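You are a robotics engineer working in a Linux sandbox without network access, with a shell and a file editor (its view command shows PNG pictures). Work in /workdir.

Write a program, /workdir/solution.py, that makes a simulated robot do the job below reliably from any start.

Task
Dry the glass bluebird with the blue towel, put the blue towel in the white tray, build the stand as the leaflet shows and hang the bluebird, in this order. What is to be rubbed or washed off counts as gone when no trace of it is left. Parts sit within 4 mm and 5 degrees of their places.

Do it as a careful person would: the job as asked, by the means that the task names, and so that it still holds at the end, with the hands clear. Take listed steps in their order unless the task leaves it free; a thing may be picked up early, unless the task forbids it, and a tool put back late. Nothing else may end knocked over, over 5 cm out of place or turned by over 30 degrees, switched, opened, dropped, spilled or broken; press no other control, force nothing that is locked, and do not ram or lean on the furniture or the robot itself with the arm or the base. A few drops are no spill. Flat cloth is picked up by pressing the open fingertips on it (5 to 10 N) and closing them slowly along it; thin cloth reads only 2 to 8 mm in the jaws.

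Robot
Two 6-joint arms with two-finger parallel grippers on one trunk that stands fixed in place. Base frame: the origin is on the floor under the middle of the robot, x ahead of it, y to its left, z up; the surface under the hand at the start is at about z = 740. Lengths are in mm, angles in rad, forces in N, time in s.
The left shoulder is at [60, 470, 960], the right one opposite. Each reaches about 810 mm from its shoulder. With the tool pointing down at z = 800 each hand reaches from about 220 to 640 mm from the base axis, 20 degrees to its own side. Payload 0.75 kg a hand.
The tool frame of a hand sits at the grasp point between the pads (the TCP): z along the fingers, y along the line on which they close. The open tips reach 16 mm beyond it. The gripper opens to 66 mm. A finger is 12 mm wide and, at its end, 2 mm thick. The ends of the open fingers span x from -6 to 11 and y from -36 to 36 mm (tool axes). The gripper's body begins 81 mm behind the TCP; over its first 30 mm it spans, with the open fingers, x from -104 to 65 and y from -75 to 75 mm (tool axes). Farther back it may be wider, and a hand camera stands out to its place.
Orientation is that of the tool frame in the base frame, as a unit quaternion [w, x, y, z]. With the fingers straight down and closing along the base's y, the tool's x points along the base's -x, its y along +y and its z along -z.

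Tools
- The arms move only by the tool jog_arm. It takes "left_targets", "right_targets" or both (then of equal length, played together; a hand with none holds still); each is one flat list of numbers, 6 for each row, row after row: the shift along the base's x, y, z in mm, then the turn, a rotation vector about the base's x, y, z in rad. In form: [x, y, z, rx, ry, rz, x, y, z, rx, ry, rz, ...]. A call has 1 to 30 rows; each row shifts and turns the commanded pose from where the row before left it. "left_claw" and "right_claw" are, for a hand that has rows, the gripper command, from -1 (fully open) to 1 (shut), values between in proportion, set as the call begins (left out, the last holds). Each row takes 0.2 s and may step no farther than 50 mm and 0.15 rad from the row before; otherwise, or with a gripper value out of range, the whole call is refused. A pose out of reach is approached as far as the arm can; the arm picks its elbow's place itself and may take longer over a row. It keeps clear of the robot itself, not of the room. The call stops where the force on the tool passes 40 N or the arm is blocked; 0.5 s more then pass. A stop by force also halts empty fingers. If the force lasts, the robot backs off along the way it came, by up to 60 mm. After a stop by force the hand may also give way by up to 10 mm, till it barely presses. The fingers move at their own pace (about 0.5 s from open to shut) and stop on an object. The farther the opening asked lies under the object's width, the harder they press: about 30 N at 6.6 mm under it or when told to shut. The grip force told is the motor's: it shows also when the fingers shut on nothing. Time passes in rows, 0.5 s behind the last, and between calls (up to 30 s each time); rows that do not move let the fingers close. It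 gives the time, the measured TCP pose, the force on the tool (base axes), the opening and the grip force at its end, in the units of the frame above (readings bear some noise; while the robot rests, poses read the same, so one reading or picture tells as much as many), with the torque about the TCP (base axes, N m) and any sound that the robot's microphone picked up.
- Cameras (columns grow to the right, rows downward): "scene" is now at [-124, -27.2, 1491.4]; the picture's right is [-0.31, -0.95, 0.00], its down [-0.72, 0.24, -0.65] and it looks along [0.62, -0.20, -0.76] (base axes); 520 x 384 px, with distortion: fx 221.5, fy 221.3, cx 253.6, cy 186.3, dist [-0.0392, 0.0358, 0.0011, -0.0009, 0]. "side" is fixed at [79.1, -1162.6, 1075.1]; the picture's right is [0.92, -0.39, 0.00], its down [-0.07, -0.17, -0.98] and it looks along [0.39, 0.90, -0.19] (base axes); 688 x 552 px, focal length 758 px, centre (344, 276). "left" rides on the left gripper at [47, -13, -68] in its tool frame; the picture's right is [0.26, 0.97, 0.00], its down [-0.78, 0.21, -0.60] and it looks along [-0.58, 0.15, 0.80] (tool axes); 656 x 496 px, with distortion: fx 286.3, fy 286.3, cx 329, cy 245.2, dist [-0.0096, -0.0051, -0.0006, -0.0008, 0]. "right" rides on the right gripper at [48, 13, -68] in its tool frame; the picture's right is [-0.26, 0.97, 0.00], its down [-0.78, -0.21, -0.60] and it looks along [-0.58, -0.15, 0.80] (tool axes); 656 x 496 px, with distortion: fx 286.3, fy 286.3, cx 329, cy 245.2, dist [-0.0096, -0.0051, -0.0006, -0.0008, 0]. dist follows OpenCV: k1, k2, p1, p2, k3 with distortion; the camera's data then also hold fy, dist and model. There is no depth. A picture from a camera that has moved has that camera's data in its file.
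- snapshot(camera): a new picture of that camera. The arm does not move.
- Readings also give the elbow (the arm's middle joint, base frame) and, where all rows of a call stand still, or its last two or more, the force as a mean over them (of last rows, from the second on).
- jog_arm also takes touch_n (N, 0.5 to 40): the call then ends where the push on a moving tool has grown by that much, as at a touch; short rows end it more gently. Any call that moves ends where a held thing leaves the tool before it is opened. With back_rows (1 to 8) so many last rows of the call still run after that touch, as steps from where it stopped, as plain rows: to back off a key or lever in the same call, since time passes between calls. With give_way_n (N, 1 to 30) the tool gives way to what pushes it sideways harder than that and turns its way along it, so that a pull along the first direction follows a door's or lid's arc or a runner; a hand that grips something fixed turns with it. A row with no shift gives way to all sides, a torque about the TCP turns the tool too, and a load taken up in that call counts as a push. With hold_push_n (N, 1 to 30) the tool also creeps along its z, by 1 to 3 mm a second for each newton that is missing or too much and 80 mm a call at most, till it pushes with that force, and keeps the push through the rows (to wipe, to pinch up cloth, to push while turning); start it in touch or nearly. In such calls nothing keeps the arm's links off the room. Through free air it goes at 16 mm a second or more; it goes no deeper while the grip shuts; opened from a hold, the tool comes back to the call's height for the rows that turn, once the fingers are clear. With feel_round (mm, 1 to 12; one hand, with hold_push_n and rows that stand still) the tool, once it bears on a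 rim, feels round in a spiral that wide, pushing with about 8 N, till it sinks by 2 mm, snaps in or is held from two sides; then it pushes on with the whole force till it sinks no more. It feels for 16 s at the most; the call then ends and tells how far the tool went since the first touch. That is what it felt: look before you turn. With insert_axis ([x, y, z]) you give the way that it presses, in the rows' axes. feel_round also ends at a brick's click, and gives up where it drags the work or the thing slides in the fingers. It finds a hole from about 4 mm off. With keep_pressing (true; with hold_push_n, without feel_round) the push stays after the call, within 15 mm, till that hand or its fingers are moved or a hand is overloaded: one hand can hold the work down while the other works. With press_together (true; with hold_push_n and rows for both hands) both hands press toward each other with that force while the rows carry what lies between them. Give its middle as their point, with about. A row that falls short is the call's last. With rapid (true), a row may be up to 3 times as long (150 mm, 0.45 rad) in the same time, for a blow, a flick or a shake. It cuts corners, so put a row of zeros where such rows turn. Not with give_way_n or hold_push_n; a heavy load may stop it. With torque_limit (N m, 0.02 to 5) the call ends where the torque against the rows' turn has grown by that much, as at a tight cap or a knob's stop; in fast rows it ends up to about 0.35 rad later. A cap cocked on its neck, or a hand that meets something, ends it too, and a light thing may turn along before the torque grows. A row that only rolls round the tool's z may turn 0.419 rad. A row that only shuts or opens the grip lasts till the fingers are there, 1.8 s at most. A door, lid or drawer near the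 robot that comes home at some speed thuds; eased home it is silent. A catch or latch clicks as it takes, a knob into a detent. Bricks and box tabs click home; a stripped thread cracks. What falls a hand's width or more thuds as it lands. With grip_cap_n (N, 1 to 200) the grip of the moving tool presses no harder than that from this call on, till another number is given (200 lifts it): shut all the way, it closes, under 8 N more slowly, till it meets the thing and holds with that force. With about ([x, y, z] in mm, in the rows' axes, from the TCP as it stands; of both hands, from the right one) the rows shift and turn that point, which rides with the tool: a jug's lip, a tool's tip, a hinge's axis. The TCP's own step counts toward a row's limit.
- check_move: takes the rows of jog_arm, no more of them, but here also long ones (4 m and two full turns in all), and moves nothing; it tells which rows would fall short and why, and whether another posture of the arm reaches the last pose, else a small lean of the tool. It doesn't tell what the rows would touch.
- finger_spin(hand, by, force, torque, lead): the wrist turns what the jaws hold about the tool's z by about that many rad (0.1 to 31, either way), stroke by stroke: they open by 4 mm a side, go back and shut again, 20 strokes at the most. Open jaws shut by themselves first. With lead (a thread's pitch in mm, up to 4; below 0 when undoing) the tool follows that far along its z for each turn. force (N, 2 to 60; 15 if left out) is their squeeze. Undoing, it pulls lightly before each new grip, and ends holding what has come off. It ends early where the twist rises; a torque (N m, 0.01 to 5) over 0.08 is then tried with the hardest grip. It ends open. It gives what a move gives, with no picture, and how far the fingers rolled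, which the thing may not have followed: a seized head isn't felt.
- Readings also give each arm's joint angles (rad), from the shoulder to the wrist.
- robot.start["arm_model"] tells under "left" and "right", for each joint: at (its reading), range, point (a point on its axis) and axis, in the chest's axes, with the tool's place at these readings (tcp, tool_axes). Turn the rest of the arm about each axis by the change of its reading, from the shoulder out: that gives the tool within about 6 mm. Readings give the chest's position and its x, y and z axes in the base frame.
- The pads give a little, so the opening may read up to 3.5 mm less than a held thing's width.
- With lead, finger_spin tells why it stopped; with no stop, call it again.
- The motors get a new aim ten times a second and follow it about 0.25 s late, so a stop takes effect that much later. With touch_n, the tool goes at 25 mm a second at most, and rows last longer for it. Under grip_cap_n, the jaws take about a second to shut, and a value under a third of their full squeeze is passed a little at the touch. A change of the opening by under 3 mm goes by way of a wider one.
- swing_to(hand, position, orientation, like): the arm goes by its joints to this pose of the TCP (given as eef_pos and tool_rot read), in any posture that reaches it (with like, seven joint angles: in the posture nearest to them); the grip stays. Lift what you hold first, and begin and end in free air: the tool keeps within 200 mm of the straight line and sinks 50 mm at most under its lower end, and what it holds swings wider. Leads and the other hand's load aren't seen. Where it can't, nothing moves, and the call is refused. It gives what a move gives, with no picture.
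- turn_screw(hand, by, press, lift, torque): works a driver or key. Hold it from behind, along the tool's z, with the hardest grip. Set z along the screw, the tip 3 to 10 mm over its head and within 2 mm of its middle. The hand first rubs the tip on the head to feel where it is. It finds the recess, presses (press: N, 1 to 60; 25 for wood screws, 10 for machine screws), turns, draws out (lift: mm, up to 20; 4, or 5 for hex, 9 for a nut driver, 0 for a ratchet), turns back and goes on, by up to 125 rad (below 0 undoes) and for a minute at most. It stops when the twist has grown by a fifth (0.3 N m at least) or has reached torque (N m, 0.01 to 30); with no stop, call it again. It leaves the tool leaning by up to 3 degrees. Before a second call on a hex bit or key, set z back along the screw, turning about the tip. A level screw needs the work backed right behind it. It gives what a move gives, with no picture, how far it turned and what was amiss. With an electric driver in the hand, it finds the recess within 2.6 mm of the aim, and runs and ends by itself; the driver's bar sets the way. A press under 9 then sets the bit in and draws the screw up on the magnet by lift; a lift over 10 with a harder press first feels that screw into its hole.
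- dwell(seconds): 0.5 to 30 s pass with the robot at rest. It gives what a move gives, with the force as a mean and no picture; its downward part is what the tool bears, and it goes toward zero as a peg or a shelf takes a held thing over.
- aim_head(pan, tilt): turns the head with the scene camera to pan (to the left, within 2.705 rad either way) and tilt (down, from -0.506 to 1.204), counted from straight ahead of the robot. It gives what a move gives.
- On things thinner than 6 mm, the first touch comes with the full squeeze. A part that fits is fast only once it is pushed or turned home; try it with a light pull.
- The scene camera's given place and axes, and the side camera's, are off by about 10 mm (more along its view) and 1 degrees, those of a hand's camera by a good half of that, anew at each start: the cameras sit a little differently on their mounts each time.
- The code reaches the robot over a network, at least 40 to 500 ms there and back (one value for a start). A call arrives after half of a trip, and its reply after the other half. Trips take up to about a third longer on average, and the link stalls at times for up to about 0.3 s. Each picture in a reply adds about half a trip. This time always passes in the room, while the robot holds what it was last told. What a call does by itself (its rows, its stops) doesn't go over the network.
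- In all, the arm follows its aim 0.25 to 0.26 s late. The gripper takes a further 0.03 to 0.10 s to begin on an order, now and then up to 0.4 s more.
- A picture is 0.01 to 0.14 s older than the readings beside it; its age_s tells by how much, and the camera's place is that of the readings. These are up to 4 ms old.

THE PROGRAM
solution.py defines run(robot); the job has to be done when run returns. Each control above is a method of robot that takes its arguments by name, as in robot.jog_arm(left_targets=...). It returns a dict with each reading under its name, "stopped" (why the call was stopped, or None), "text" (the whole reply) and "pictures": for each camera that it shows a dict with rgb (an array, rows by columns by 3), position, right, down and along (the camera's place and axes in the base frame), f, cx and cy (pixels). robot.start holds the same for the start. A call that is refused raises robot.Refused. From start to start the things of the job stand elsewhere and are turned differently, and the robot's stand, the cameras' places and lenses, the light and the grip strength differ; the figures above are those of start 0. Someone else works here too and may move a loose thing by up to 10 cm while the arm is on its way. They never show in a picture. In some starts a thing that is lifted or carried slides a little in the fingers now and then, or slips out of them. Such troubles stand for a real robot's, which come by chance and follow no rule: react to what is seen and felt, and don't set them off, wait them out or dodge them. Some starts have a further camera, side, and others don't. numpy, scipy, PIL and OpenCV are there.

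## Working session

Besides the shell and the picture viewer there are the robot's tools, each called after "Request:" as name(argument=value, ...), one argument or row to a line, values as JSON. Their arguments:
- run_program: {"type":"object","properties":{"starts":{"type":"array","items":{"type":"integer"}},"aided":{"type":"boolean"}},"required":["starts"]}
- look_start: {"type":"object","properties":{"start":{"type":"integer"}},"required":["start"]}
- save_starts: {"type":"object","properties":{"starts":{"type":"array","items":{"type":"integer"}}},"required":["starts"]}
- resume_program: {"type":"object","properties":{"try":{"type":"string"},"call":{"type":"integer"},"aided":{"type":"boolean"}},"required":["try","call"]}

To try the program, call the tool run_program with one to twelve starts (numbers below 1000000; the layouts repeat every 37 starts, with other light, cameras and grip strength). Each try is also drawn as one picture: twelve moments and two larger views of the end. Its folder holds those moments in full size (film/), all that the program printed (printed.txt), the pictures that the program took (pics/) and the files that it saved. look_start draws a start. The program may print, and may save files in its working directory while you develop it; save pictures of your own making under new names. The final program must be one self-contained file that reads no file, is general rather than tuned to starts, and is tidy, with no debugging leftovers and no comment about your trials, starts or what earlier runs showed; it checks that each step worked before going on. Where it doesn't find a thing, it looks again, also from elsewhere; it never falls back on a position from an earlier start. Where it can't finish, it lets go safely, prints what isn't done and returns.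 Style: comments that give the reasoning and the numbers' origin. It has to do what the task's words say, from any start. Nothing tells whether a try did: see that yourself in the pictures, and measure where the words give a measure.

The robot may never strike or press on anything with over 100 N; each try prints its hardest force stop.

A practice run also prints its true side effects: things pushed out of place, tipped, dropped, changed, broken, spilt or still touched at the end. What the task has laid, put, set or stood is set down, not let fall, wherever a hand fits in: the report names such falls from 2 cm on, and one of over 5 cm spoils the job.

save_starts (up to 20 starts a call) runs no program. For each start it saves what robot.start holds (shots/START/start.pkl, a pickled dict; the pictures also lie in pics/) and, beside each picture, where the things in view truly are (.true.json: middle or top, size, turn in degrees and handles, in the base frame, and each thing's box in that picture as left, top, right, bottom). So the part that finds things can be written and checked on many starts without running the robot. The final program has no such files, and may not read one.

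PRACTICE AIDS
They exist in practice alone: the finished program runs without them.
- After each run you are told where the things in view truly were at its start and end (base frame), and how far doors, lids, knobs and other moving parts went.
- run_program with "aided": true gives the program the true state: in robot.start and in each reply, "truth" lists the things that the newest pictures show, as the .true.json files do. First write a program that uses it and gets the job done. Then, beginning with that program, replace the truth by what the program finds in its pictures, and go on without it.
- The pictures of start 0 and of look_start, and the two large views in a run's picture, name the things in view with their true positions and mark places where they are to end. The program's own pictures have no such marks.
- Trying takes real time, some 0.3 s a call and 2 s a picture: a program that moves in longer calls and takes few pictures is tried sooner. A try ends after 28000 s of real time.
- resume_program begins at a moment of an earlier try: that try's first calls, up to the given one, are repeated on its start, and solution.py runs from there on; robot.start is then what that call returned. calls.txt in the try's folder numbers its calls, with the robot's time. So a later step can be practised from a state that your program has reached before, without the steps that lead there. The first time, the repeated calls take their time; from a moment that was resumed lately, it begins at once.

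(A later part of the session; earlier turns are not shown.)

```bash
cd /workdir && wc -l src/*.py dev/aid.py && cat src/h_hands.py
```

```text
   315 src/a_geom.py
   262 src/c_vision.py
    92 src/d_models.py
   206 src/d_things.py
   175 src/d_things_search.py
   216 src/e_belief.py
   281 src/f_arm.py
   388 src/g_rig.py
   367 src/h_hands.py
   435 src/i_job.py
   102 dev/aid.py
  2839 total


# ----------------------------------------------------------------------------------------------
# Picking up, setting down and lining up
# ----------------------------------------------------------------------------------------------
BACK = pose((0, 0, -35))        # from a grasp to where the hand begins its straight way in
RISE = 45.0                     # lifts an upright clear of its 32 mm deep hole
RELAY = 4.0                     # the cost of setting a thing down to take it anew
PINCH = 12.0                    # from the towel's grasp to 8 mm under it: the arm gives about 1 mm for each newton


class Goals:
    """Poses that a thing may be brought to, each with a cost. It comes from lead away, and must be
    held within span of its origin."""

    def __init__(self, poses, costs=0.0, lead=RISE * EZ, span=np.inf):
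        self.poses, self.costs, self.lead, self.span = np.reshape(poses, (-1, 4, 4)), np.zeros(len(poses)) + costs, lead, span


class Hands(Rig):
    def __init__(self, robot):
        super().__init__(robot)
        self.taken_from = {}
        self.failed = {name: np.zeros(len(kind_of(name).grasps.holds)) for name in ("towel", "base", *SEATS)}    # tries, for each hold

    def go(self, arm, T, margin=18.0, speed=180.0):
        """Travels to T; the other arm makes room if it must."""
        q = inverse(arm.side, T)
        if arm.room(q) < min(30, arm.room(q, ("other arm",)) - 1):
            self.park(arm.other)
        if not arm.travel(T, margin, speed):
            self.park(arm.other)
            if not any(arm.travel(T, less, speed) for less in (margin, margin / 2)):
                raise Trouble("no free way for the %s arm" % arm.side)

    def strains(self, arm, name, places, grasps, slack=0.0, lead=RISE * EZ):
        """For each of the thing's places and each grasp, the strain there, backed off and lead away."""
        T = np.asarray(places)[:, None] @ grasps
        return arm.worst_strain([T, T @ BACK, shifted(T, lead)], kind_of(name).grasps.opening, (name,), slack)

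    def grasp_poses(self, name):
        kind, place = kind_of(name), self.belief[name]
        return kind.grasps.over(place, max(TABLE, at(place, kind.corners)[:, 2].min()))

    def pick_costs(self, arm, name):
        """For each hold the least cost of taking the thing where it is, and the grasp that has it."""
        kind, place, (T, rise) = kind_of(name), self.belief[name], self.grasp_poses(name)
        grasps, starts = kind.grasps, shifted(T, BACK[2, 3] * kind.grasps.ways @ place[:3, :3].T)
        cost = grasps.costs + 0.3 * rise + arm.worst_strain([T, starts, shifted(T, RISE * EZ)], grasps.openings, (name, "towel"))
        boxes = self.obstacles((name, "table", "towel"))
        for share in (0.0, 0.5):        # the closing fingers must not catch anything else
            k = np.isfinite(cost)
            if k.any():
                openings = share * grasps.openings[k] + (1 - share) * grasps.widths[grasps.hold[k]]
                cost[k] += np.where(clearance(moved_balls(T[k], finger_balls(openings)), boxes) > -0.3, 0, np.inf)
        k = np.isfinite(cost) & (grasps.slants > 0)
        if k.any():         # the thing must not swing into another as it is squared up
            before, after = moved_balls(place, kind.balls), moved_balls(T[k] @ inv(grasps.holds[grasps.hold[k]]), kind.balls)
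            gaps = np.minimum(clearance(after, boxes), clearance((before + after) / 2, boxes))
            cost[k] += np.where(gaps > min(8, clearance(before, boxes) - 1), 0, np.inf)
        cost = cost.reshape(len(grasps.holds), -1)
        return cost.min(1) + 2 * self.failed[name], cost.argmin(1) + cost.shape[1] * np.arange(len(cost))

    def goal_costs(self, arm, name, goals, holds, slack=0.0):
        """For each goal and each hold."""
        cost = self.strains(arm, name, goals.poses, holds, slack, goals.lead) + goals.costs[:, None]
        return np.where(np.linalg.norm(holds[:, :3, 3], axis=1) < goals.span, cost, np.inf)

    def put_costs(self, arm, name, goals, which):
        """For each hold in which, the least cost of bringing the thing to a goal."""
        holds = kind_of(name).grasps.holds
        cost = np.full(len(holds), np.inf)
        cost[which] = self.goal_costs(arm, name, goals, holds[which]).min(0, initial=np.inf)
        return cost

    def choose(self, name, goals, picks):
        """The cost, arm and grasp that best suit both the thing's present place and a goal. The
        dearer picks are only reckoned with if they might still win."""
        best, least = (np.inf, None, None), min(cost.min() for cost, _ in picks.values())
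        for (low, high), arm in itertools.product(((0, least + 1), (least + 1, np.inf)), picks):
            cost, grasp = picks[arm]
            cost = cost + self.put_costs(arm, name, goals, (cost >= low) & (cost < min(high, best[0] - 0.5)))
            if cost.min() < best[0]:
                best = cost.min(), arm, grasp[cost.argmin()]
        return best

    def holder_of(self, name):
        return next((arm for arm in self.arms if arm.held == name), None)

    def free_places(self, name, drop=0.0):
        """Places to lay the thing down (drop over the table), and the cost of each. Half of them are chosen to
        suit the way it is held, or can be taken. The draw is fixed, so that a planned place comes up again."""
        kind, n, rng, holder = kind_of(name), 9000, np.random.default_rng(0), self.holder_of(name)
        home, soft = self.taken_from[name] if holder else self.belief[name], name == "towel"
        near = np.linspace(0, 1, n)[:, None] ** 1.5 * rng.normal(size=(n, 3)) * (200, 200, 1 if soft else 6)
        spots = home[:2, 3] + near[:, :2]
        if not soft:        # a part may have to go far, for the other arm to take it
            spots[n // 2:] = rng.uniform(self.low, self.high, (n // 2, 2))
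        places = pose(np.c_[spots, np.full(n, TABLE + drop)], about(2, yaw_of(home) + near[:, 2]))
        places = places @ rng.choice(kind.rests, n) @ rng.choice(kind.same, n)
        corners, luck = at(places, kind.corners)[..., :2], 12 * rng.random(n)
        gaps = np.full(n, -np.inf)
        inside = np.all((corners > self.low - 5) & (corners < np.minimum(self.high + 5, (680, 1e4))), (1, 2))
        if inside.any():
            gaps[inside] = clearance(moved_balls(places[inside], kind.balls), self.obstacles((name, "table")))
        order = np.argsort(luck - np.minimum(gaps, 30))
        cells = np.round(np.c_[places[order, :2, 3] / 15, 2.4 * places[order, :3, :3].reshape(-1, 9)])
        order = order[np.sort(np.unique(cells, axis=0, return_index=True)[1])[:1000]]       # one of each that are much alike
        order, suits = order[gaps[order] > (-6 if soft else 8)], []
        for arm in [holder] if holder else self.arms:
            if holder:
                holds = inv(self.belief.value[name])[None]
            else:
                cost = self.pick_costs(arm, name)[0]
                holds = kind.grasps.holds[np.argsort(cost)[:min(10, np.isfinite(cost).sum())]]
            suits.append(np.isfinite(self.strains(arm, name, places[order], holds, 1.5 if holder else 0.0)).any(1))
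        half = {"towel": 30, "hook": 350}.get(name, 100)      # the hook has many ways to lie
        order = np.union1d(order[:half], order[np.any(suits, 0)][:half])
        return places[order], RELAY + 8 / (gaps[order] + 10)

    def relay(self, name, costs):
        """costs(arm, holds wanted) is what each hold costs at one end of the thing's way. Returns
        the free places with their costs from that end, and the holds' costs with up to two of these
        places in between."""
        grasps, (places, fees) = kind_of(name).grasps, self.free_places(name)
        steps = {arm: self.strains(arm, name, places, grasps.holds) for arm in self.arms}
        costs = {arm: costs(arm, np.isfinite(steps[arm]).any(0)) for arm in self.arms}
        for _ in range(2):
            value = fees + np.min([(steps[arm] + costs[arm]).min(1) for arm in self.arms], 0)
            costs = {arm: np.minimum(costs[arm], grasps.hold_costs + (steps[arm] + value[:, None]).min(0, initial=np.inf)) for arm in self.arms}
        return Goals(places[np.isfinite(value)], value[np.isfinite(value)]), costs

    def stations(self, name, goals):
        """Free places, each with the cost of going on from there to the goals."""
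        return self.relay(name, lambda arm, wanted: kind_of(name).grasps.hold_costs + self.put_costs(arm, name, goals, wanted))[0]

    def best_goal(self, arm, goals):
        """The goal that suits the way the thing is really held, or None."""
        cost = self.goal_costs(arm, arm.held, goals, inv(self.belief.value[arm.held])[None], 1.5)[:, 0]
        return goals.poses[cost.argmin()] if np.isfinite(cost).any() else None

    def free_hands(self, keep=None):
        for arm in self.arms:
            if arm.held and arm.held != keep:
                self.put_by(arm, Goals([self.taken_from[arm.held]]))

    def check_neighbours(self, name):
        """A falling thing or a groping hand may have pushed the tray or the base."""
        for other in ("tray", "base"):
            if self.gap(name, other) < 45:
                self.belief.loosen(other, lying(10, 0.08))
                self.locate(other)

    def fetch(self, name, goals):
        """Gets the thing into a hand so that it can go to one of the goals, if need be by laying it
        down on the way. Returns the arm and that goal."""
        self.free_hands(name)
        for _ in range(8):
            arm = self.holder_of(name)
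            if arm:
                goal = self.best_goal(arm, goals)
                if goal is not None:
                    return arm, goal
                self.put_by(arm, goals)
            self.locate(name)
            if name in self.strayed or self.failed[name].any():
                self.check_neighbours(name)
            picks = {arm: self.pick_costs(arm, name) for arm in self.arms}
            best = self.choose(name, goals, picks)
            if best[0] > 2 * RELAY:
                best = min(best, self.choose(name, self.stations(name, goals), picks), key=lambda option: option[0])
            if not np.isfinite(best[0]):
                break
            self.take(best[1], name, best[2])
        raise Trouble("no hand can get a fitting hold of the %s" % name)

    def take(self, arm, name, k):
        """Takes the thing with its grasp k. A hold that fails is less likely to be chosen again."""
        hold, self.taken_from[name] = kind_of(name).grasps.hold[k], self.belief[name]
        G = inv(self.belief[name]) @ self.grasp_poses(name)[0][k]
        self.failed[name][hold] += 1
        if name == "towel":
            self.pinch(arm, G)
        else:
            self.reach_for(arm, name, G, k)
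            self.grip(arm, name, k)
        self.failed[name][hold] -= 1

    def reach_for(self, arm, name, G, k):
        """Brings the open hand to G in the thing's frame, looking at the thing at each stage."""
        belief, grasps, planned = self.belief, kind_of(name).grasps, self.belief[name]
        start, close, brink = (shifted(G, back * grasps.ways[k]) for back in (BACK[2, 3], -18, -6))
        arm.jaws(grasps.openings[k])
        self.go(arm, planned @ start)
        arm.way_back = [arm.tool]
        for stage in (close, G):
            if not self.spot([arm.look()], name):
                raise Trouble("the %s is not where it was" % name)
            change = gap_between(planned @ G, belief[name] @ G)
            if norm(change[:3]) > 15 or norm(change[3:]) > 0.25:
                raise Trouble("the %s has been moved" % name)
            if stage is G:      # a short last step ends truer than a long one
                if arm.miss(belief[name] @ close) > grasps.openings[k] / 10:
                    arm.settle(belief[name] @ close, 1.2)
                arm.line(belief[name] @ brink, speed=30)
            arm.line(belief[name] @ stage, speed=30)
        fit = self.edge_fit([arm.look()], name)
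        if not self.trusted(fit) and fit.count > 30 and fit.share < 0.3:
            raise Trouble("the %s has shifted under the fingers" % name)
        if arm.miss(belief[name] @ G) > 0.8:
            arm.settle(belief[name] @ G)

    def grip(self, arm, name, k):
        """Shuts the jaws, and lifts the thing unless it is the base."""
        belief, grasps, place, tool = self.belief, kind_of(name).grasps, self.belief[name], arm.tool
        width, slant, seated = grasps.widths[grasps.hold[k]], grasps.slants[k], belief.parent[name]
        off = gap_between(np.eye(4), inv(tool) @ place @ grasps.poses[k]) * (1, 0, 1, 0, 1, 0)     # the pads square it up
        self.touching = True
        arm.rest()
        if slant:       # under so low a cap the jaws close slowly, and the thing swings round gently
            arm.jaws(0, grip_cap_n=6)
        arm.jaws(0, grip_cap_n=200)
        if not -4.0 < arm.opening - width < 1.9:
            raise Trouble("the jaws read %.1f mm on the %s" % (arm.opening, name))
        held = nudged(np.eye(4), off) @ inv(grasps.holds[grasps.hold[k]])
        belief.put(name, held, spread_about(vec(1.5, 0.2, 1.5, 0, 0.04, 0) + (0.012 + 0.5 * slant) * vec(8, 0, 8, 1, 0.3, 1), held[:3, 3]), arm.side)
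        arm.held, arm.least_gap, arm.setbacks = name, max(width - 8, 1.0), 0
        if name != "base":
            self.lift(arm, RISE)
            if not self.check_hold(arm) and not seated:
                self.touching = True
                arm.line(tool, speed=25)
                self.let_go(arm, place, loose(5, 0.1))
                raise Trouble("the %s did not sit in the jaws as it should" % name)
            if seated and name in RODS:
                self.check_upright(arm)

    def lift(self, arm, height):
        arm.way_back = [shifted(arm.tool, height * EZ)]
        arm.line(shifted(arm.tool, 10 * EZ), speed=20)
        arm.line(*arm.way_back)
        self.touching = False

    def pinch(self, arm, G):
        """The open fingertips press on the cloth and close along it in steps."""
        belief = self.belief
        arm.jaws(66)
        self.go(arm, shifted(belief["towel"] @ G, 60 * EZ))
        sight, = self.sights([arm.look()], "towel")
        blue, seen = sight.read(self.cloth, sight.view.colours["blue"])
        if np.sum(seen & (blue < 0.2)) > 0.3 * seen.sum():
            raise Trouble("the towel is not where it was")
        arm.way_back, self.touching = [arm.tool], True
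        arm.line(shifted(belief["towel"] @ G, -PINCH * EZ))
        for opening in (50, 35, 20, 8, 0):
            arm.jaws(opening)
        if arm.opening < 0.8:
            raise Trouble("the fingers shut on no cloth")
        belief.put("towel", inv(G), loose(5, 0.1), arm.side)
        arm.held, arm.least_gap = "towel", 0.6
        self.lift(arm, 70)

    def check_hold(self, arm, view=None, slides=()):
        """Sees anew how the thing sits between the pads, for it may have slid or turned there.
        slides are further guesses, along its own z."""
        name, belief, view, best = arm.held, self.belief, view or arm.look(), None
        before, held = belief.state(), belief.value[name]
        near, far, askew = (spread_about(vec(slide, across, slide, tip, swing, tip), held[:3, 3])
                            for slide, across, swing, tip in ((2.5, 0.1, 0.04, 0.005), (9, 0.1, 0.15, 0.005), (4, 2, 0.1, 0.12)))
        guesses = [(held, near, 3, 0.0), (held, far, 16, 0.12), (held, askew, 16, 0.2)] + [(held @ pose(d * EZ), near, 2, 0.08) for d in slides]
        if name == "bar":
            guesses.append((held @ KINDS["bar"].twins[1], far, 8, 0.05))
        for T, spread, tries, handicap in guesses:
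            belief.restore(before)
            belief.value[name] = T
            belief.loosen(name, spread)
            fit = self.edge_fit([view], name, tries)
            merit = fit.score - handicap * fit.count        # the likelier guess wins a near tie
            if best is None or (merit > best[0] and fit.share > 0.55):
                best = merit, fit, belief.state()
        belief.restore(best[2])
        return self.trusted(best[1], 0.45)

    def check_upright(self, arm):
        """A hand's own camera sees neither end of an upright, so the other's has to tell whether it
        has slid along. If its foot has stayed in a hole, it is lifted farther."""
        name = arm.held
        for _ in range(3):
            points = at(self.belief[name], np.outer(np.linspace(0, ROD_LENGTH, 5), EZ))
            view = self.view(arm.other, points, 220, fresh_lines((), points[2], 0, 0.3), (name,))
            if view is not None:
                self.check_hold(arm, view, range(-80, 81, 8))
            sunk = TABLE + SOCKET_TOP - at(self.belief[name], kind_of(name).corners)[:, 2].min()
            if sunk < -3:
                break
            self.lift(arm, sunk + 18)

    def tool_for(self, arm, place):
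        """The tool pose that puts the held thing at place."""
        return place @ inv(self.belief.value[arm.held])

    def let_go(self, arm, T, spread, parent=None):
        """Opens the jaws and backs off; the thing is then taken to be at T in the parent's frame.
        From a hanging bird they open fully, or the finger in its notch would drag it round."""
        name, arm.held = arm.held, None
        self.belief.put(name, T, spread, parent)
        arm.way_back = [shifted(arm.tool, 60 * EZ) if name == "towel" else arm.tool @ BACK]
        arm.rest()
        arm.jaws(66 if parent == "hook" else min(arm.opening + kind_of(name).grasps.play - 2, 66))
        arm.line(*arm.way_back)
        self.touching, arm.way_on = False, []

    def set_down(self, arm, place):
        name = arm.held
        self.go(arm, self.tool_for(arm, shifted(place, (70 if name == "towel" else RISE) * EZ)), 35 if name == "towel" else 18)
        if name != "towel":
            self.check_hold(arm)
        arm.way_back = [arm.tool]
        arm.line(self.tool_for(arm, shifted(place, 5 * EZ)))
        self.touching = True
        arm.line(self.tool_for(arm, shifted(place, -1.5 * EZ)), speed=15)
        self.let_go(arm, place, loose(3, 0.12) if name == "hook" else lying(4, 0.08))
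        self.note(name)

    def put_by(self, arm, goals):
        """Lays the held thing on the table, where it can best be taken on to the goals. If the
        fingertips would meet the table first, it is let go a few millimetres above it."""
        name = arm.held
        place = self.best_goal(arm, self.stations(name, goals))
        if place is not None:
            return self.set_down(arm, place)
        for drop in (0, 4, 9, 16):
            place = self.best_goal(arm, Goals(*self.free_places(name, drop)))
            if place is not None:
                self.set_down(arm, place)
                return self.lose(name)
        raise Trouble("there is no free place for the %s" % name)

    def watch(self, watcher, name, point, target, distance):
        """Takes the watcher to where it learns most about how a point of one thing lies to the target."""
        known = np.linalg.inv(self.belief.between(name, point, target) + 0.01 * np.eye(3))

        def worth(lines):       # from 17 to 45 degrees up: flatter hides the holes, steeper the part's end
            e, blur = unit(lines), 0.1 + 0.0012 * np.linalg.norm(lines, axis=1)
            left = np.linalg.inv(known + (np.eye(3) - e[:, :, None] * e[:, None, :]) / blur[:, None, None] ** 2)
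            slope = np.maximum(0.3 - e[:, 2], e[:, 2] - 0.7).clip(0)
            return -0.8 * np.log(left[:, 0, 0] + left[:, 1, 1] + 0.3 * left[:, 2, 2]) - 8 * slope

        spots = at(self.belief[name], point) + np.vstack([np.zeros(3), 18 * np.eye(3), -18 * np.eye(3)])
        return self.view(watcher, spots, distance, worth, (target, name))

    def recover(self):
        """Takes the hands out of touch the way they came."""
        for arm in self.arms:
            way, arm.way_back, arm.way_on = arm.way_back, [], []
            try:
                if arm.held == "base":
                    self.let_go(arm, flat(*self.belief["base"][:2, 3], yaw_of(self.belief["base"])), lying(8, 0.12))
                elif way:
                    if not arm.held and arm.value("grasp_force") > 3:
                        arm.jaws(min(arm.opening + 14, 66))
                    arm.line(*way, speed=30)
                    self.touching = False
                    arm.settle(way[-1], 3.0)
            except Trouble as trouble:
                print("Backing off:", trouble)
        self.touching = False
```

```bash
cd /workdir && cat src/i_job.py
```

```text
# ----------------------------------------------------------------------------------------------
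# The job
# ----------------------------------------------------------------------------------------------
# The way of the ring's middle in the hook's frame: from in front of the tip down into the dip.
RING_WAY = np.array([(0, -84, 8), (0, -54, 8), (0, -48, 8), (0, -40, 5.5), WIRE[2]])
# The panes' middles in an order that keeps the fingertips on the glass. They stay over the block
# too, for pressing on the overhang would tip the bird.
WIPE_TOUR = np.clip([PANES[k][1].mean(0) for k in (3, 0, 3, 1, 2, 5, 6, 13, 7, 8, 11, 12, 13, 10, 9, 4, 3)], (-30, -62, 0), (30, 48, 9))
WIPE_TOUR[1, 1] = 48
TOUCH_HEIGHT = 7.5  # of the fingertips over the block when they rest on the bird with the cloth between
# Dry panes stay under 0.045 and wet ones pass 0.1; the small head pane is mostly lead, which shines by itself.
WET = np.where(np.arange(len(PANES)) == 9, 0.16, 0.06)


def goals_of(name, stand):
    """Where a part may go, for a base at stand. The bar must not be held over its holes. The bird
    may come a little turned or with its tail forward, since it swings true by itself. It faces the
    front, unless it has fallen on its face; the glass is the same from behind."""
    if name != "bird":
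        return Goals(stand @ PARTS[name] @ kind_of(name).same, 0.0, (60 if name in RODS else 50) * EZ, 62 if name == "bar" else np.inf)
    swings = list(itertools.product((0, -0.2, 0.2), (0, 0.17), (np.eye(4), FACE_DOWN)))
    return Goals([stand @ PARTS["hook"] @ pose(WIRE[2], about(2, yaw) @ about(0, np.pi / 2 - lean)) @ pose(-RING) @ face for yaw, lean, face in swings],
                 [4 * abs(yaw) + 4 * lean + 3 * (face is FACE_DOWN) for yaw, lean, face in swings], stand[:3, :3] @ (RING_WAY[0] - WIRE[2]))


def stand_up_to(name, stand):
    """The base and the parts that are in place before this one."""
    return [("base", stand)] + [(part, stand @ T) for part, T in itertools.takewhile(lambda item: item[0] != name, PARTS.items())]


def drags(starts, rng):
    """For each start (x, y, yaw) a random way to drag the base by one socket: straight, round and
    straight again. It is too heavy to lift, and turns about its far end like a trailer; 30 mm or
    more of pull for each radian let the grip follow that. Returns the ends held and the ways."""
    n = len(starts)
    end, angle = rng.choice((-1, 1), n), rng.uniform(-2.2, 2.2, (n, 1))
    first, then, radius = (rng.uniform(low, 130, (n, 1)).clip(least) for low, least in ((-130, 0), (0, 0), (-50, 30)))
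    angle *= rng.random((n, 1)) ** 0.4
    pulls = np.hstack([np.tile(part, count) / count for part, count in ((first, 6), (radius * np.abs(angle), 20), (then, 6))])
    yaws = starts[:, 2:] + angle * ramp(np.arange(33), 6, 26)
    ahead = end[:, None, None] * np.stack([np.cos(yaws), np.sin(yaws)], -1)
    tails = np.cumsum(np.concatenate([starts[:, None, :2] - 100 * ahead[:, :1], pulls[..., None] * ahead[:, 1:]], 1), 1)
    return end, np.concatenate([tails + 100 * ahead, yaws[..., None]], -1)


def socket_distance(states, end, side):
    """From a shoulder, seen from above."""
    sockets = states[..., :2] + SOCKET_X * np.asarray(end)[..., None] * np.stack([np.cos(states[..., 2]), np.sin(states[..., 2])], -1)
    return np.linalg.norm(sockets - SHOULDER[side][:2], axis=-1)


def planar(states):
    return pose(np.concatenate([states[..., :2], np.full(states.shape[:-1] + (1,), TABLE)], -1), about(2, states[..., 2]))


class Job(Hands):
    site = np.eye(4)        # where the base has been set ready

    def tray_goals(self):
        """The towel's long side goes along the tray's."""
        return Goals([self.belief["tray"] @ pose((0, 0, 8), about(2, a)) for a in (-np.pi / 2, np.pi / 2)])

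    def wipe(self, depth):
        belief = self.belief
        self.free_hands()
        if "towel" not in self.lost:        # a fallen towel may hide the bird
            self.locate("bird")
            if belief["bird"][2, 2] < 0.99:     # it has been tipped
                self.set_down(*self.fetch("bird", Goals([shifted(belief["block"], BLOCK_TOP * EZ)])))
        tour = at(belief["bird"], WIPE_TOUR * (1, 1, 0) + (TOUCH_HEIGHT - 4) * EZ)
        far = tour[np.linalg.norm(tour - SHOULDER["left"], axis=1).argmax()]
        turns = about(2, degrees(0, 360, 15))
        arm, _ = self.fetch("towel", Goals(pose(far + 4 * EZ, turns)))
        ways = self.tool_for(arm, pose(tour, turns[:, None]))
        turned = np.linalg.norm(turn_of(ways[:, 0, :3, :3] @ arm.tool[:3, :3].T), axis=1)
        way = ways[np.argmin(arm.strain(ways, 2, ("bird", "block"), 1.5).max(1) + 0.1 * turned)]
        self.go(arm, shifted(way[0], 70 * EZ), 35)
        self.touching = True
        way = shifted(way, -depth * EZ)
        for strokes in (way[:1], way[1:], way[-2::-1]):
            arm.way_back = [shifted(strokes[-1], 70 * EZ)]
            arm.line(*strokes, speed=35)
        self.lift(arm, 70)
        self.put_by(arm, self.tray_goals())

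    def wet_panes(self):
        """Looks at the bird closely from several sides. A lamp's reflection shows from one side only
        and a bead from all, so the views vote on each pane; one that none shows counts as wet."""
        self.locate("bird")
        views, wet, dry = [], np.zeros(len(PANES)), np.zeros(len(PANES))
        for _ in range(5):
            points = at(self.belief["bird"], grid((-45, 40), (-70, 0, 60), BIRD_FACE))
            for view in self.overview(points, 130, views, 1.5):
                views.append(view)
                if self.match(view, "bird", 4):
                    view.camera = self.belief[view.name]
                    reading = glints(view, self.belief["bird"])
                    wet, dry = wet + (reading >= WET), dry + (reading < WET)
            if np.all(np.maximum(wet, dry) >= 2):
                break
        return int(np.sum(wet >= dry))

    def dry_bird(self):
        """Each further round presses harder: 5 mm under the touch gives some 6 N."""
        for depth in (5.0, 7.0, 8.0):
            self.attempt(self.wipe, depth)
            if not self.attempt(self.wet_panes):
                return
        print("Some panes of the bluebird still glint after three rounds of wiping.")

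    def stow_towel(self):
        self.locate("tray")
        self.set_down(*self.fetch("towel", self.tray_goals()))
        self.locate("tray")
        self.locate("towel")
        if np.any(np.abs(at(inv(self.belief["tray"]), self.cloth)[:, :2]) > TRAY_HALF, axis=1).mean() > 0.04:
            raise Trouble("the towel hangs over the tray's rim")

    def footprints(self, *ignore):
        """Points along the outlines of all that the base could run into."""
        points = []
        for name in set(self.things()) - {"base", "bird", *RODS, *ignore}:
            for box in kind_of(name).solids:
                (hx, hy, hz), T = box.half, self.belief[name] @ box.frame
                points += [at(T, border(-hx, hx, -hy, hy, z, 12)) for z in (-hz, hz)[:1 + (name in ("hook", "bar"))]]
        return np.vstack(points)[:, :2].astype(np.float32)

    def slab_gaps(self, ways, points):
        """The least gap between the slab and the points, or the front of the known table, along each way."""
        gaps = []
        for x, y, yaw in np.moveaxis(ways.astype(np.float32), 0, -1)[..., None]:
            c, s, dx, dy = np.cos(yaw), np.sin(yaw), points[:, 0] - x, points[:, 1] - y
            apart = np.maximum(np.abs(c * dx + s * dy) - 100, np.abs(c * dy - s * dx) - 45).min(1)
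            gaps.append(np.minimum(apart, (x - 100 * np.abs(c) - 45 * np.abs(s))[:, 0] - self.low[0] + 10))
        return np.array(gaps).T

    def build_cost(self, stand, picks, limit=np.inf):
        """How well the hands could build the stand and hang the bird with the base at stand."""
        total = 3 * ramp(at(stand, RING_WAY[0])[0], 330, 250)       # glass is not carried near the table's front edge
        for name in ("bird", "hook", "bar", *RODS[::-1]):
            with self.without("base"), self.reserving(stand_up_to(name, stand)):
                total += self.choose(name, goals_of(name, stand), picks[name])[0]
            if total >= limit:
                return np.inf
        return total

    def drag_grasp(self, end, way):
        """The cost, arm and grasp for one drag."""
        grasps, options = KINDS["base"].grasps, []
        which = np.flatnonzero(grasps.poses[:, 0, 3] * end > 0)
        for arm in self.arms:
            cost, able = grasps.costs[which], np.arange(len(which))
            worst = self.strains(arm, "base", planar(way[[0, -1]]), grasps.poses[which]).max(0)
            able = able[np.isfinite(worst)]
            worst[able] = np.maximum(worst[able], arm.strain(planar(way[4:-1:4])[:, None] @ grasps.poses[which[able]], 35, ("base",)).max(0, initial=0))
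            options.append(((cost + worst).min(), arm, which[(cost + worst).argmin()]))
        return min(options, key=lambda option: option[0])

    def drag_plans(self):
        """Random plans of up to three drags that keep clear of things and within 700 mm of a shoulder,
        each as (cost, ends held, ways). They are grouped by where they lead, the cheapest first."""
        start, cells = vec(*self.belief["base"][:2, 3], yaw_of(self.belief["base"])), {}
        points = self.footprints()
        points = points[np.linalg.norm(points - start[:2], axis=1) < 380]
        least = min(12.0, self.slab_gaps(start[None, None], points)[0, 0] - 1)
        level = [(0.0, [], [])]
        for _ in range(3):
            parents = [level[k] for k in self.rng.integers(len(level), size=2000)]
            ends, ways = drags(np.array([ways[-1][-1] if ways else start for _, _, ways in parents]), self.rng)
            gaps = self.slab_gaps(ways, points)
            far = np.min([np.maximum.accumulate(socket_distance(ways, ends[:, None], side), 1) for side in SHOULDER], 0)
            counts = np.logical_and.accumulate((gaps > least) & (far < 700), 1).sum(1)
            for (cost, before, earlier), end, way, gap, reach, count in zip(parents, ends, ways, gaps, far, counts):
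                for n in range(count, 4, -4):
                    length = np.linalg.norm(np.diff(way[:n] * (1, 1, 100), axis=0), axis=1).sum()
                    own = 1.5 + length / 300 + 15 / (gap[3:n].min().clip(0) + 5) + 15 / (gap[n - 1].clip(0) + 5) + 2 * ramp(reach[n - 1], 590, 700)
                    if length > 20:
                        cell = tuple(np.round(vec(*way[n - 1, :2], wrap(way[n - 1, 2])) / (25, 25, 0.2)))
                        cells.setdefault(cell, []).append((cost + own, before + [end], earlier + [way[:n]]))
            cells = {cell: sorted(plans, key=lambda plan: plan[0])[:4] for cell, plans in cells.items()}
            level = [plans[0] for plans in cells.values()] or level
        return list(cells.values())

    def plan_base(self, picks, limit):
        """The cheapest plan that ends in a place fit for building; None if none comes under the limit."""
        groups = self.drag_plans() if limit > 5 else []
        if not groups:
            return None
        # The whole cost takes long to reckon, so the places are first sorted by what asks most of them:
        # hanging the bird, and the right arm's reach to the farther socket.
        states = np.array([plans[0][2][-1][-1] for plans in groups])
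        hung = planar(states) @ goals_of("bird", np.eye(4)).poses[0]
        with self.without("base"):
            hanging = [(self.strains(arm, "bird", hung, KINDS["bird"].grasps.holds[cheap]) + cost[cheap]).min(1)
                       for arm, (cost, _) in picks["bird"].items() for cheap in [np.argsort(cost)[:14]]]
        reaching = np.maximum(*[socket_distance(states, end, "right") for end in (-1, 1)])
        rank = [plans[0][0] for plans in groups] + np.min(hanging, 0) + np.maximum(reaching - 560, 0) / 15
        best, reckoned = None, 0
        for k in np.argsort(rank)[:min(200, np.isfinite(rank).sum())]:
            for cost, ends, ways in groups[k]:
                cost += sum(0.5 * self.drag_grasp(end, way)[0] for end, way in zip(ends, ways))
                if cost < limit:
                    cost, reckoned = cost + self.build_cost(planar(ways[-1][-1]), picks, limit - cost), reckoned + 1
                    if cost < limit:
                        best, limit = (cost, ends, ways), cost
                    break
            if reckoned >= (24 if np.isfinite(limit) else 120):
                break
        return best

    def part_picks(self, name):
        """What each hold of a part costs each arm. The hook and the bar may be laid down on the way
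        and taken anew, and whichever hinders the other is taken first."""
        with self.without(*{"bar": ["hook"], "hook": ["bar"]}.get(name, [])):
            picks = {arm: self.pick_costs(arm, name) for arm in self.arms}
            costs = self.relay(name, lambda arm, _: picks[arm][0])[1] if name in ("hook", "bar") else {arm: picks[arm][0] for arm in self.arms}
        if not np.isfinite(list(costs.values())).any():        # then it tells nothing about where to build
            costs = {arm: kind_of(name).grasps.hold_costs for arm in self.arms}
        return {arm: (costs[arm], picks[arm][1]) for arm in self.arms}

    def drag(self, end, way):
        cost, arm, k = self.drag_grasp(end, way)
        self.take(arm, "base", k)
        way = way[np.r_[True, np.any(np.diff(way, axis=0) != 0, axis=1)]]
        arm.line(*(planar(way[1:]) @ KINDS["base"].grasps.poses[k]), speed=70)
        self.recover()

    def set_aside(self, name, stand, keep_off=()):
        """Moves a loose part out of the way, to where it can later be taken for its place."""
        with self.reserving([*stand_up_to(name, stand), *keep_off]):
            stations = self.stations(name, goals_of(name, stand))
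        self.set_down(*self.fetch(name, stations))

    def place_base(self):
        """The bird has to come from the name plate's side, so the base is turned and pulled to where
        the arms can work on it. After each drag it is looked at and the rest planned anew."""
        for _ in range(7):
            self.locate("base")
            picks = {name: self.part_picks(name) for name in ("bird", *PARTS)}
            here = self.build_cost(self.belief["base"], picks)
            plan = self.plan_base(picks, here - 1)
            loose_parts = [name for name in ("hook", "bar") if norm(self.belief[name][:3, 3] - self.belief["base"][:3, 3]) < 330]
            with self.without(*loose_parts):
                cleared = self.plan_base(picks, (plan[0] if plan else here) - 2 * RELAY) if loose_parts else None
            if (plan or cleared) and any(arm.held for arm in self.arms):
                self.free_hands()
                continue
            if cleared:
                swept = np.vstack(cleared[2])
                in_way = [name for name in loose_parts if self.slab_gaps(swept[None], self.footprints(*set(self.things()) - {name})).min() < 25]
                for name in in_way:
                    self.set_aside(name, planar(swept[-1]), [("base", T @ pose((0, y, 0))) for T in planar(swept[::4]) for y in (-20, 20)])
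                plan = cleared
            if plan is None:
                if np.isfinite(here):
                    self.site = self.belief["base"]
                    return
                raise Trouble("no place to build the stand was found")
            self.drag(plan[1][0], plan[2][0])
        raise Trouble("the base did not come to a place fit for building")

    def line_up(self, arm, joints, distance, limit=0.45):
        """The other hand looks till each joint (a point of the held thing, and the part that it meets)
        is known to within limit across."""
        name = arm.held
        for point, target in joints:
            good = 0
            for _ in range(5):
                view = self.watch(arm.other, name, point, target, distance)
                if view is None:
                    continue
                seen = self.match_stand(view, name)
                good += target in seen and name in seen
                if good > (len(joints) == 1) and np.linalg.eigvalsh(self.belief.between(name, point, target)[:2, :2]).max() < limit ** 2:
                    break
            if not good:
                raise Trouble("the %s and the %s could not be seen together" % (name, target))

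    def match_stand(self, view, held):
        """Matches all that has been built, then the held part; returns what was seen."""
        return [name for name in ("base", *filter(self.mounted, PARTS), held) if self.match(view, name)]

    def insert(self, arm, place, depth, joints, distance):
        """Puts the held part in and lets go. place(h) is its pose h above where it begins to enter."""
        name = arm.held
        self.go(arm, self.tool_for(arm, place(30)))
        self.check_hold(arm)
        seated = self.tool_for(arm, place(-depth))
        arm.way_back, arm.way_on = [self.tool_for(arm, place(30))], [seated, seated @ BACK]
        arm.line(self.tool_for(arm, place(13)))
        self.line_up(arm, joints, distance)
        for height in (5, 2):
            arm.line(self.tool_for(arm, place(height)), speed=20)
            self.match_stand(arm.other.look(), name)

        def sunk():
            return -gap_between(place(0), self.belief[name])[2]

        # The command goes on past the mouth: a part that missed it stays behind and presses with a few newtons.
        self.touching = True
        arm.line(self.tool_for(arm, place(-8)), speed=15)
        if sunk() < 3.5:
            arm.send([arm.command] * 2, hold_push_n=8, feel_round=4, insert_axis=[0, 0, -1])
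            if sunk() < 3.5:
                raise Trouble("the %s did not find its hole" % name)
        arm.line(self.tool_for(arm, place(-depth - 4)), speed=20)
        if sunk() < depth - 3:
            arm.press(12)
            if sunk() < depth - 9:
                raise Trouble("the %s sticks %.0f mm above its seat" % (name, depth - sunk()))
        # The fingers may have cocked it or met the stand; then it slides the last bit once they open.
        T, spread, parent = SEATS[name]
        self.let_go(arm, T, spread + max(depth - sunk(), 0) * np.r_[EZ, 0, 0, 0], parent)

    def fit_rod(self, name):
        belief = self.belief
        arm, goal = self.fetch(name, goals_of(name, belief["base"]))
        goal = inv(belief["base"]) @ goal
        self.insert(arm, lambda h: belief["base"] @ shifted(goal, (SOCKET_TOP - SEAT + h) * EZ), SOCKET_TOP - SEAT, [(np.zeros(3), "base")], 140)

    def hook_hinders(self):
        """Whether the hook lies against the bar, or where the fingers have to go."""
        def least_cost():
            return min(self.pick_costs(arm, "bar")[0].min() for arm in self.arms)

        with self.without("hook"):
            unhindered = least_cost()
        return self.gap("hook", "bar") < 4 or least_cost() > unhindered + RELAY

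    def fit_bar(self):
        belief = self.belief
        if not self.holder_of("bar") and "hook" not in self.lost and self.hook_hinders():
            self.set_aside("hook", belief["base"])
        arm, goal = self.fetch("bar", goals_of("bar", belief["base"]))
        flip = (inv(belief["base"]) @ goal)[:3, :3]

        def place(h):
            a, b = (at(belief[rod], (0, 0, ROD_LENGTH)) for rod in RODS)
            return pose((a + b) / 2 + (BAR_HALF + h) * EZ, about(2, np.arctan2(b[1] - a[1], b[0] - a[0])) @ flip)

        self.insert(arm, place, ROD_LENGTH - ROD_SHOULDER, [(flip.T @ (PARTS[rod][0, 3], 0, -BAR_HALF), rod) for rod in RODS], 140)
        for rod in RODS:
            belief.loosen(rod, vec(0, 0, 0, 0.008, 0.008, 0))

    def fit_hook(self):
        belief = self.belief
        arm, _ = self.fetch("hook", goals_of("hook", belief["base"]))
        self.insert(arm, lambda h: belief["bar"] @ pose((0, 0, BAR_HALF + PEG + h)), PEG, [(-PEG * EZ, "bar")], 120)
        belief.loosen("bar", vec(1.5, 1.5, 0.1, 0.01, 0.001, 0.01))

    def hang_bird(self):
        belief = self.belief
        arm, goal = self.fetch("bird", goals_of("bird", belief["base"]))
        lean = (inv(belief["base"]) @ goal)[:3, :3]

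        def tool(ring_place):
            return self.tool_for(arm, pose(at(belief["hook"], ring_place), belief["base"][:3, :3] @ lean) @ pose(-RING))

        self.go(arm, tool(RING_WAY[0]), speed=100)
        self.check_hold(arm)
        arm.way_back, arm.way_on = [arm.tool], [tool(WIRE[2] - 10 * EZ)]
        arm.line(tool(RING_WAY[1]))
        self.line_up(arm, [(RING, "hook")], 170, 0.8)
        self.match_stand(arm.look(), "bird")
        arm.way_back = [tool(p) for p in RING_WAY[::-1]]
        for p in RING_WAY[2:]:
            arm.line(tool(p), speed=15)
        # Only a ring that is on the wire holds the hand up when that is sent 7 mm lower.
        self.touching = True
        arm.line(tool(WIRE[2] - (RING_DROP + 7) * EZ), speed=15)
        below = WIRE[2, 2] - at(inv(belief["hook"]), at(belief["bird"], RING))[2]
        if below > RING_DROP + 5:
            raise Trouble("the bluebird's ring missed the hook")
        arm.line(tool(WIRE[2] - (below - 0.5) * EZ), speed=15)
        seat, *rest = SEATS["bird"]
        self.let_go(arm, seat @ FACE_DOWN if lean[1, 2] > 0 else seat, *rest)

    def mounted(self, name):
        """Whether it is in its seat and, for the stand's parts, all the way down: they may be off by 4 mm."""
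        T, _, parent = SEATS[name]
        return self.belief.parent[name] == parent and (name == "bird" or self.belief.value[name][2, 3] < T[2, 3] + 3)

    def mount(self, name):
        arm = self.holder_of(name)
        if arm:         # a try has failed: someone may have moved the base, or at the third time the hold is at fault
            arm.setbacks += 1
            if name in RODS:
                self.check_upright(arm)
            self.locate("base")
            if arm.setbacks >= 3:
                self.put_by(arm, goals_of(name, self.belief["base"]))
        if name == RODS[0] and norm(self.belief["base"][:3, 3] - self.site[:3, 3]) > 20:
            self.place_base()
        if name in self.lost:
            self.locate(name)
        if not self.mounted(name):
            {"bar": self.fit_bar, "hook": self.fit_hook, "bird": self.hang_bird}.get(name, lambda: self.fit_rod(name))()
        self.locate(name)
        if not self.mounted(name):
            raise Trouble("the %s is not at its place" % name)

    def attempt(self, step, *arguments):
        """Each step takes up from whatever state it finds, so after a trouble it is simply begun again."""
        for tries_left in range(11, -1, -1):
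            try:
                return step(*arguments)
            except Trouble as trouble:
                print("Trouble:", trouble)
                self.recover()
                if not tries_left:
                    raise

    def withdraw(self):
        """Lays down whatever is still held and takes both hands clear."""
        for step, *arguments in ((self.free_hands,), (self.park, self.left), (self.park, self.right)):
            try:
                step(*arguments)
            except Trouble as trouble:
                print("Withdrawing:", trouble)


def run(robot):
    job = Job(robot)
    steps = [("find the things", job.attempt, job.survey), ("dry the bluebird", job.dry_bird),
             ("put the towel in the tray", job.attempt, job.stow_towel), ("set the base ready", job.attempt, job.place_base),
             *[("fit the " + name, job.attempt, job.mount, name) for name in PARTS], ("hang the bluebird", job.attempt, job.mount, "bird")]
    for k, (_, step, *arguments) in enumerate(steps):
        try:
            step(*arguments)
        except Trouble:
            print("Not done: " + "; ".join(title for title, *_ in steps[k:]) + ".")
            break
    job.withdraw()
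```

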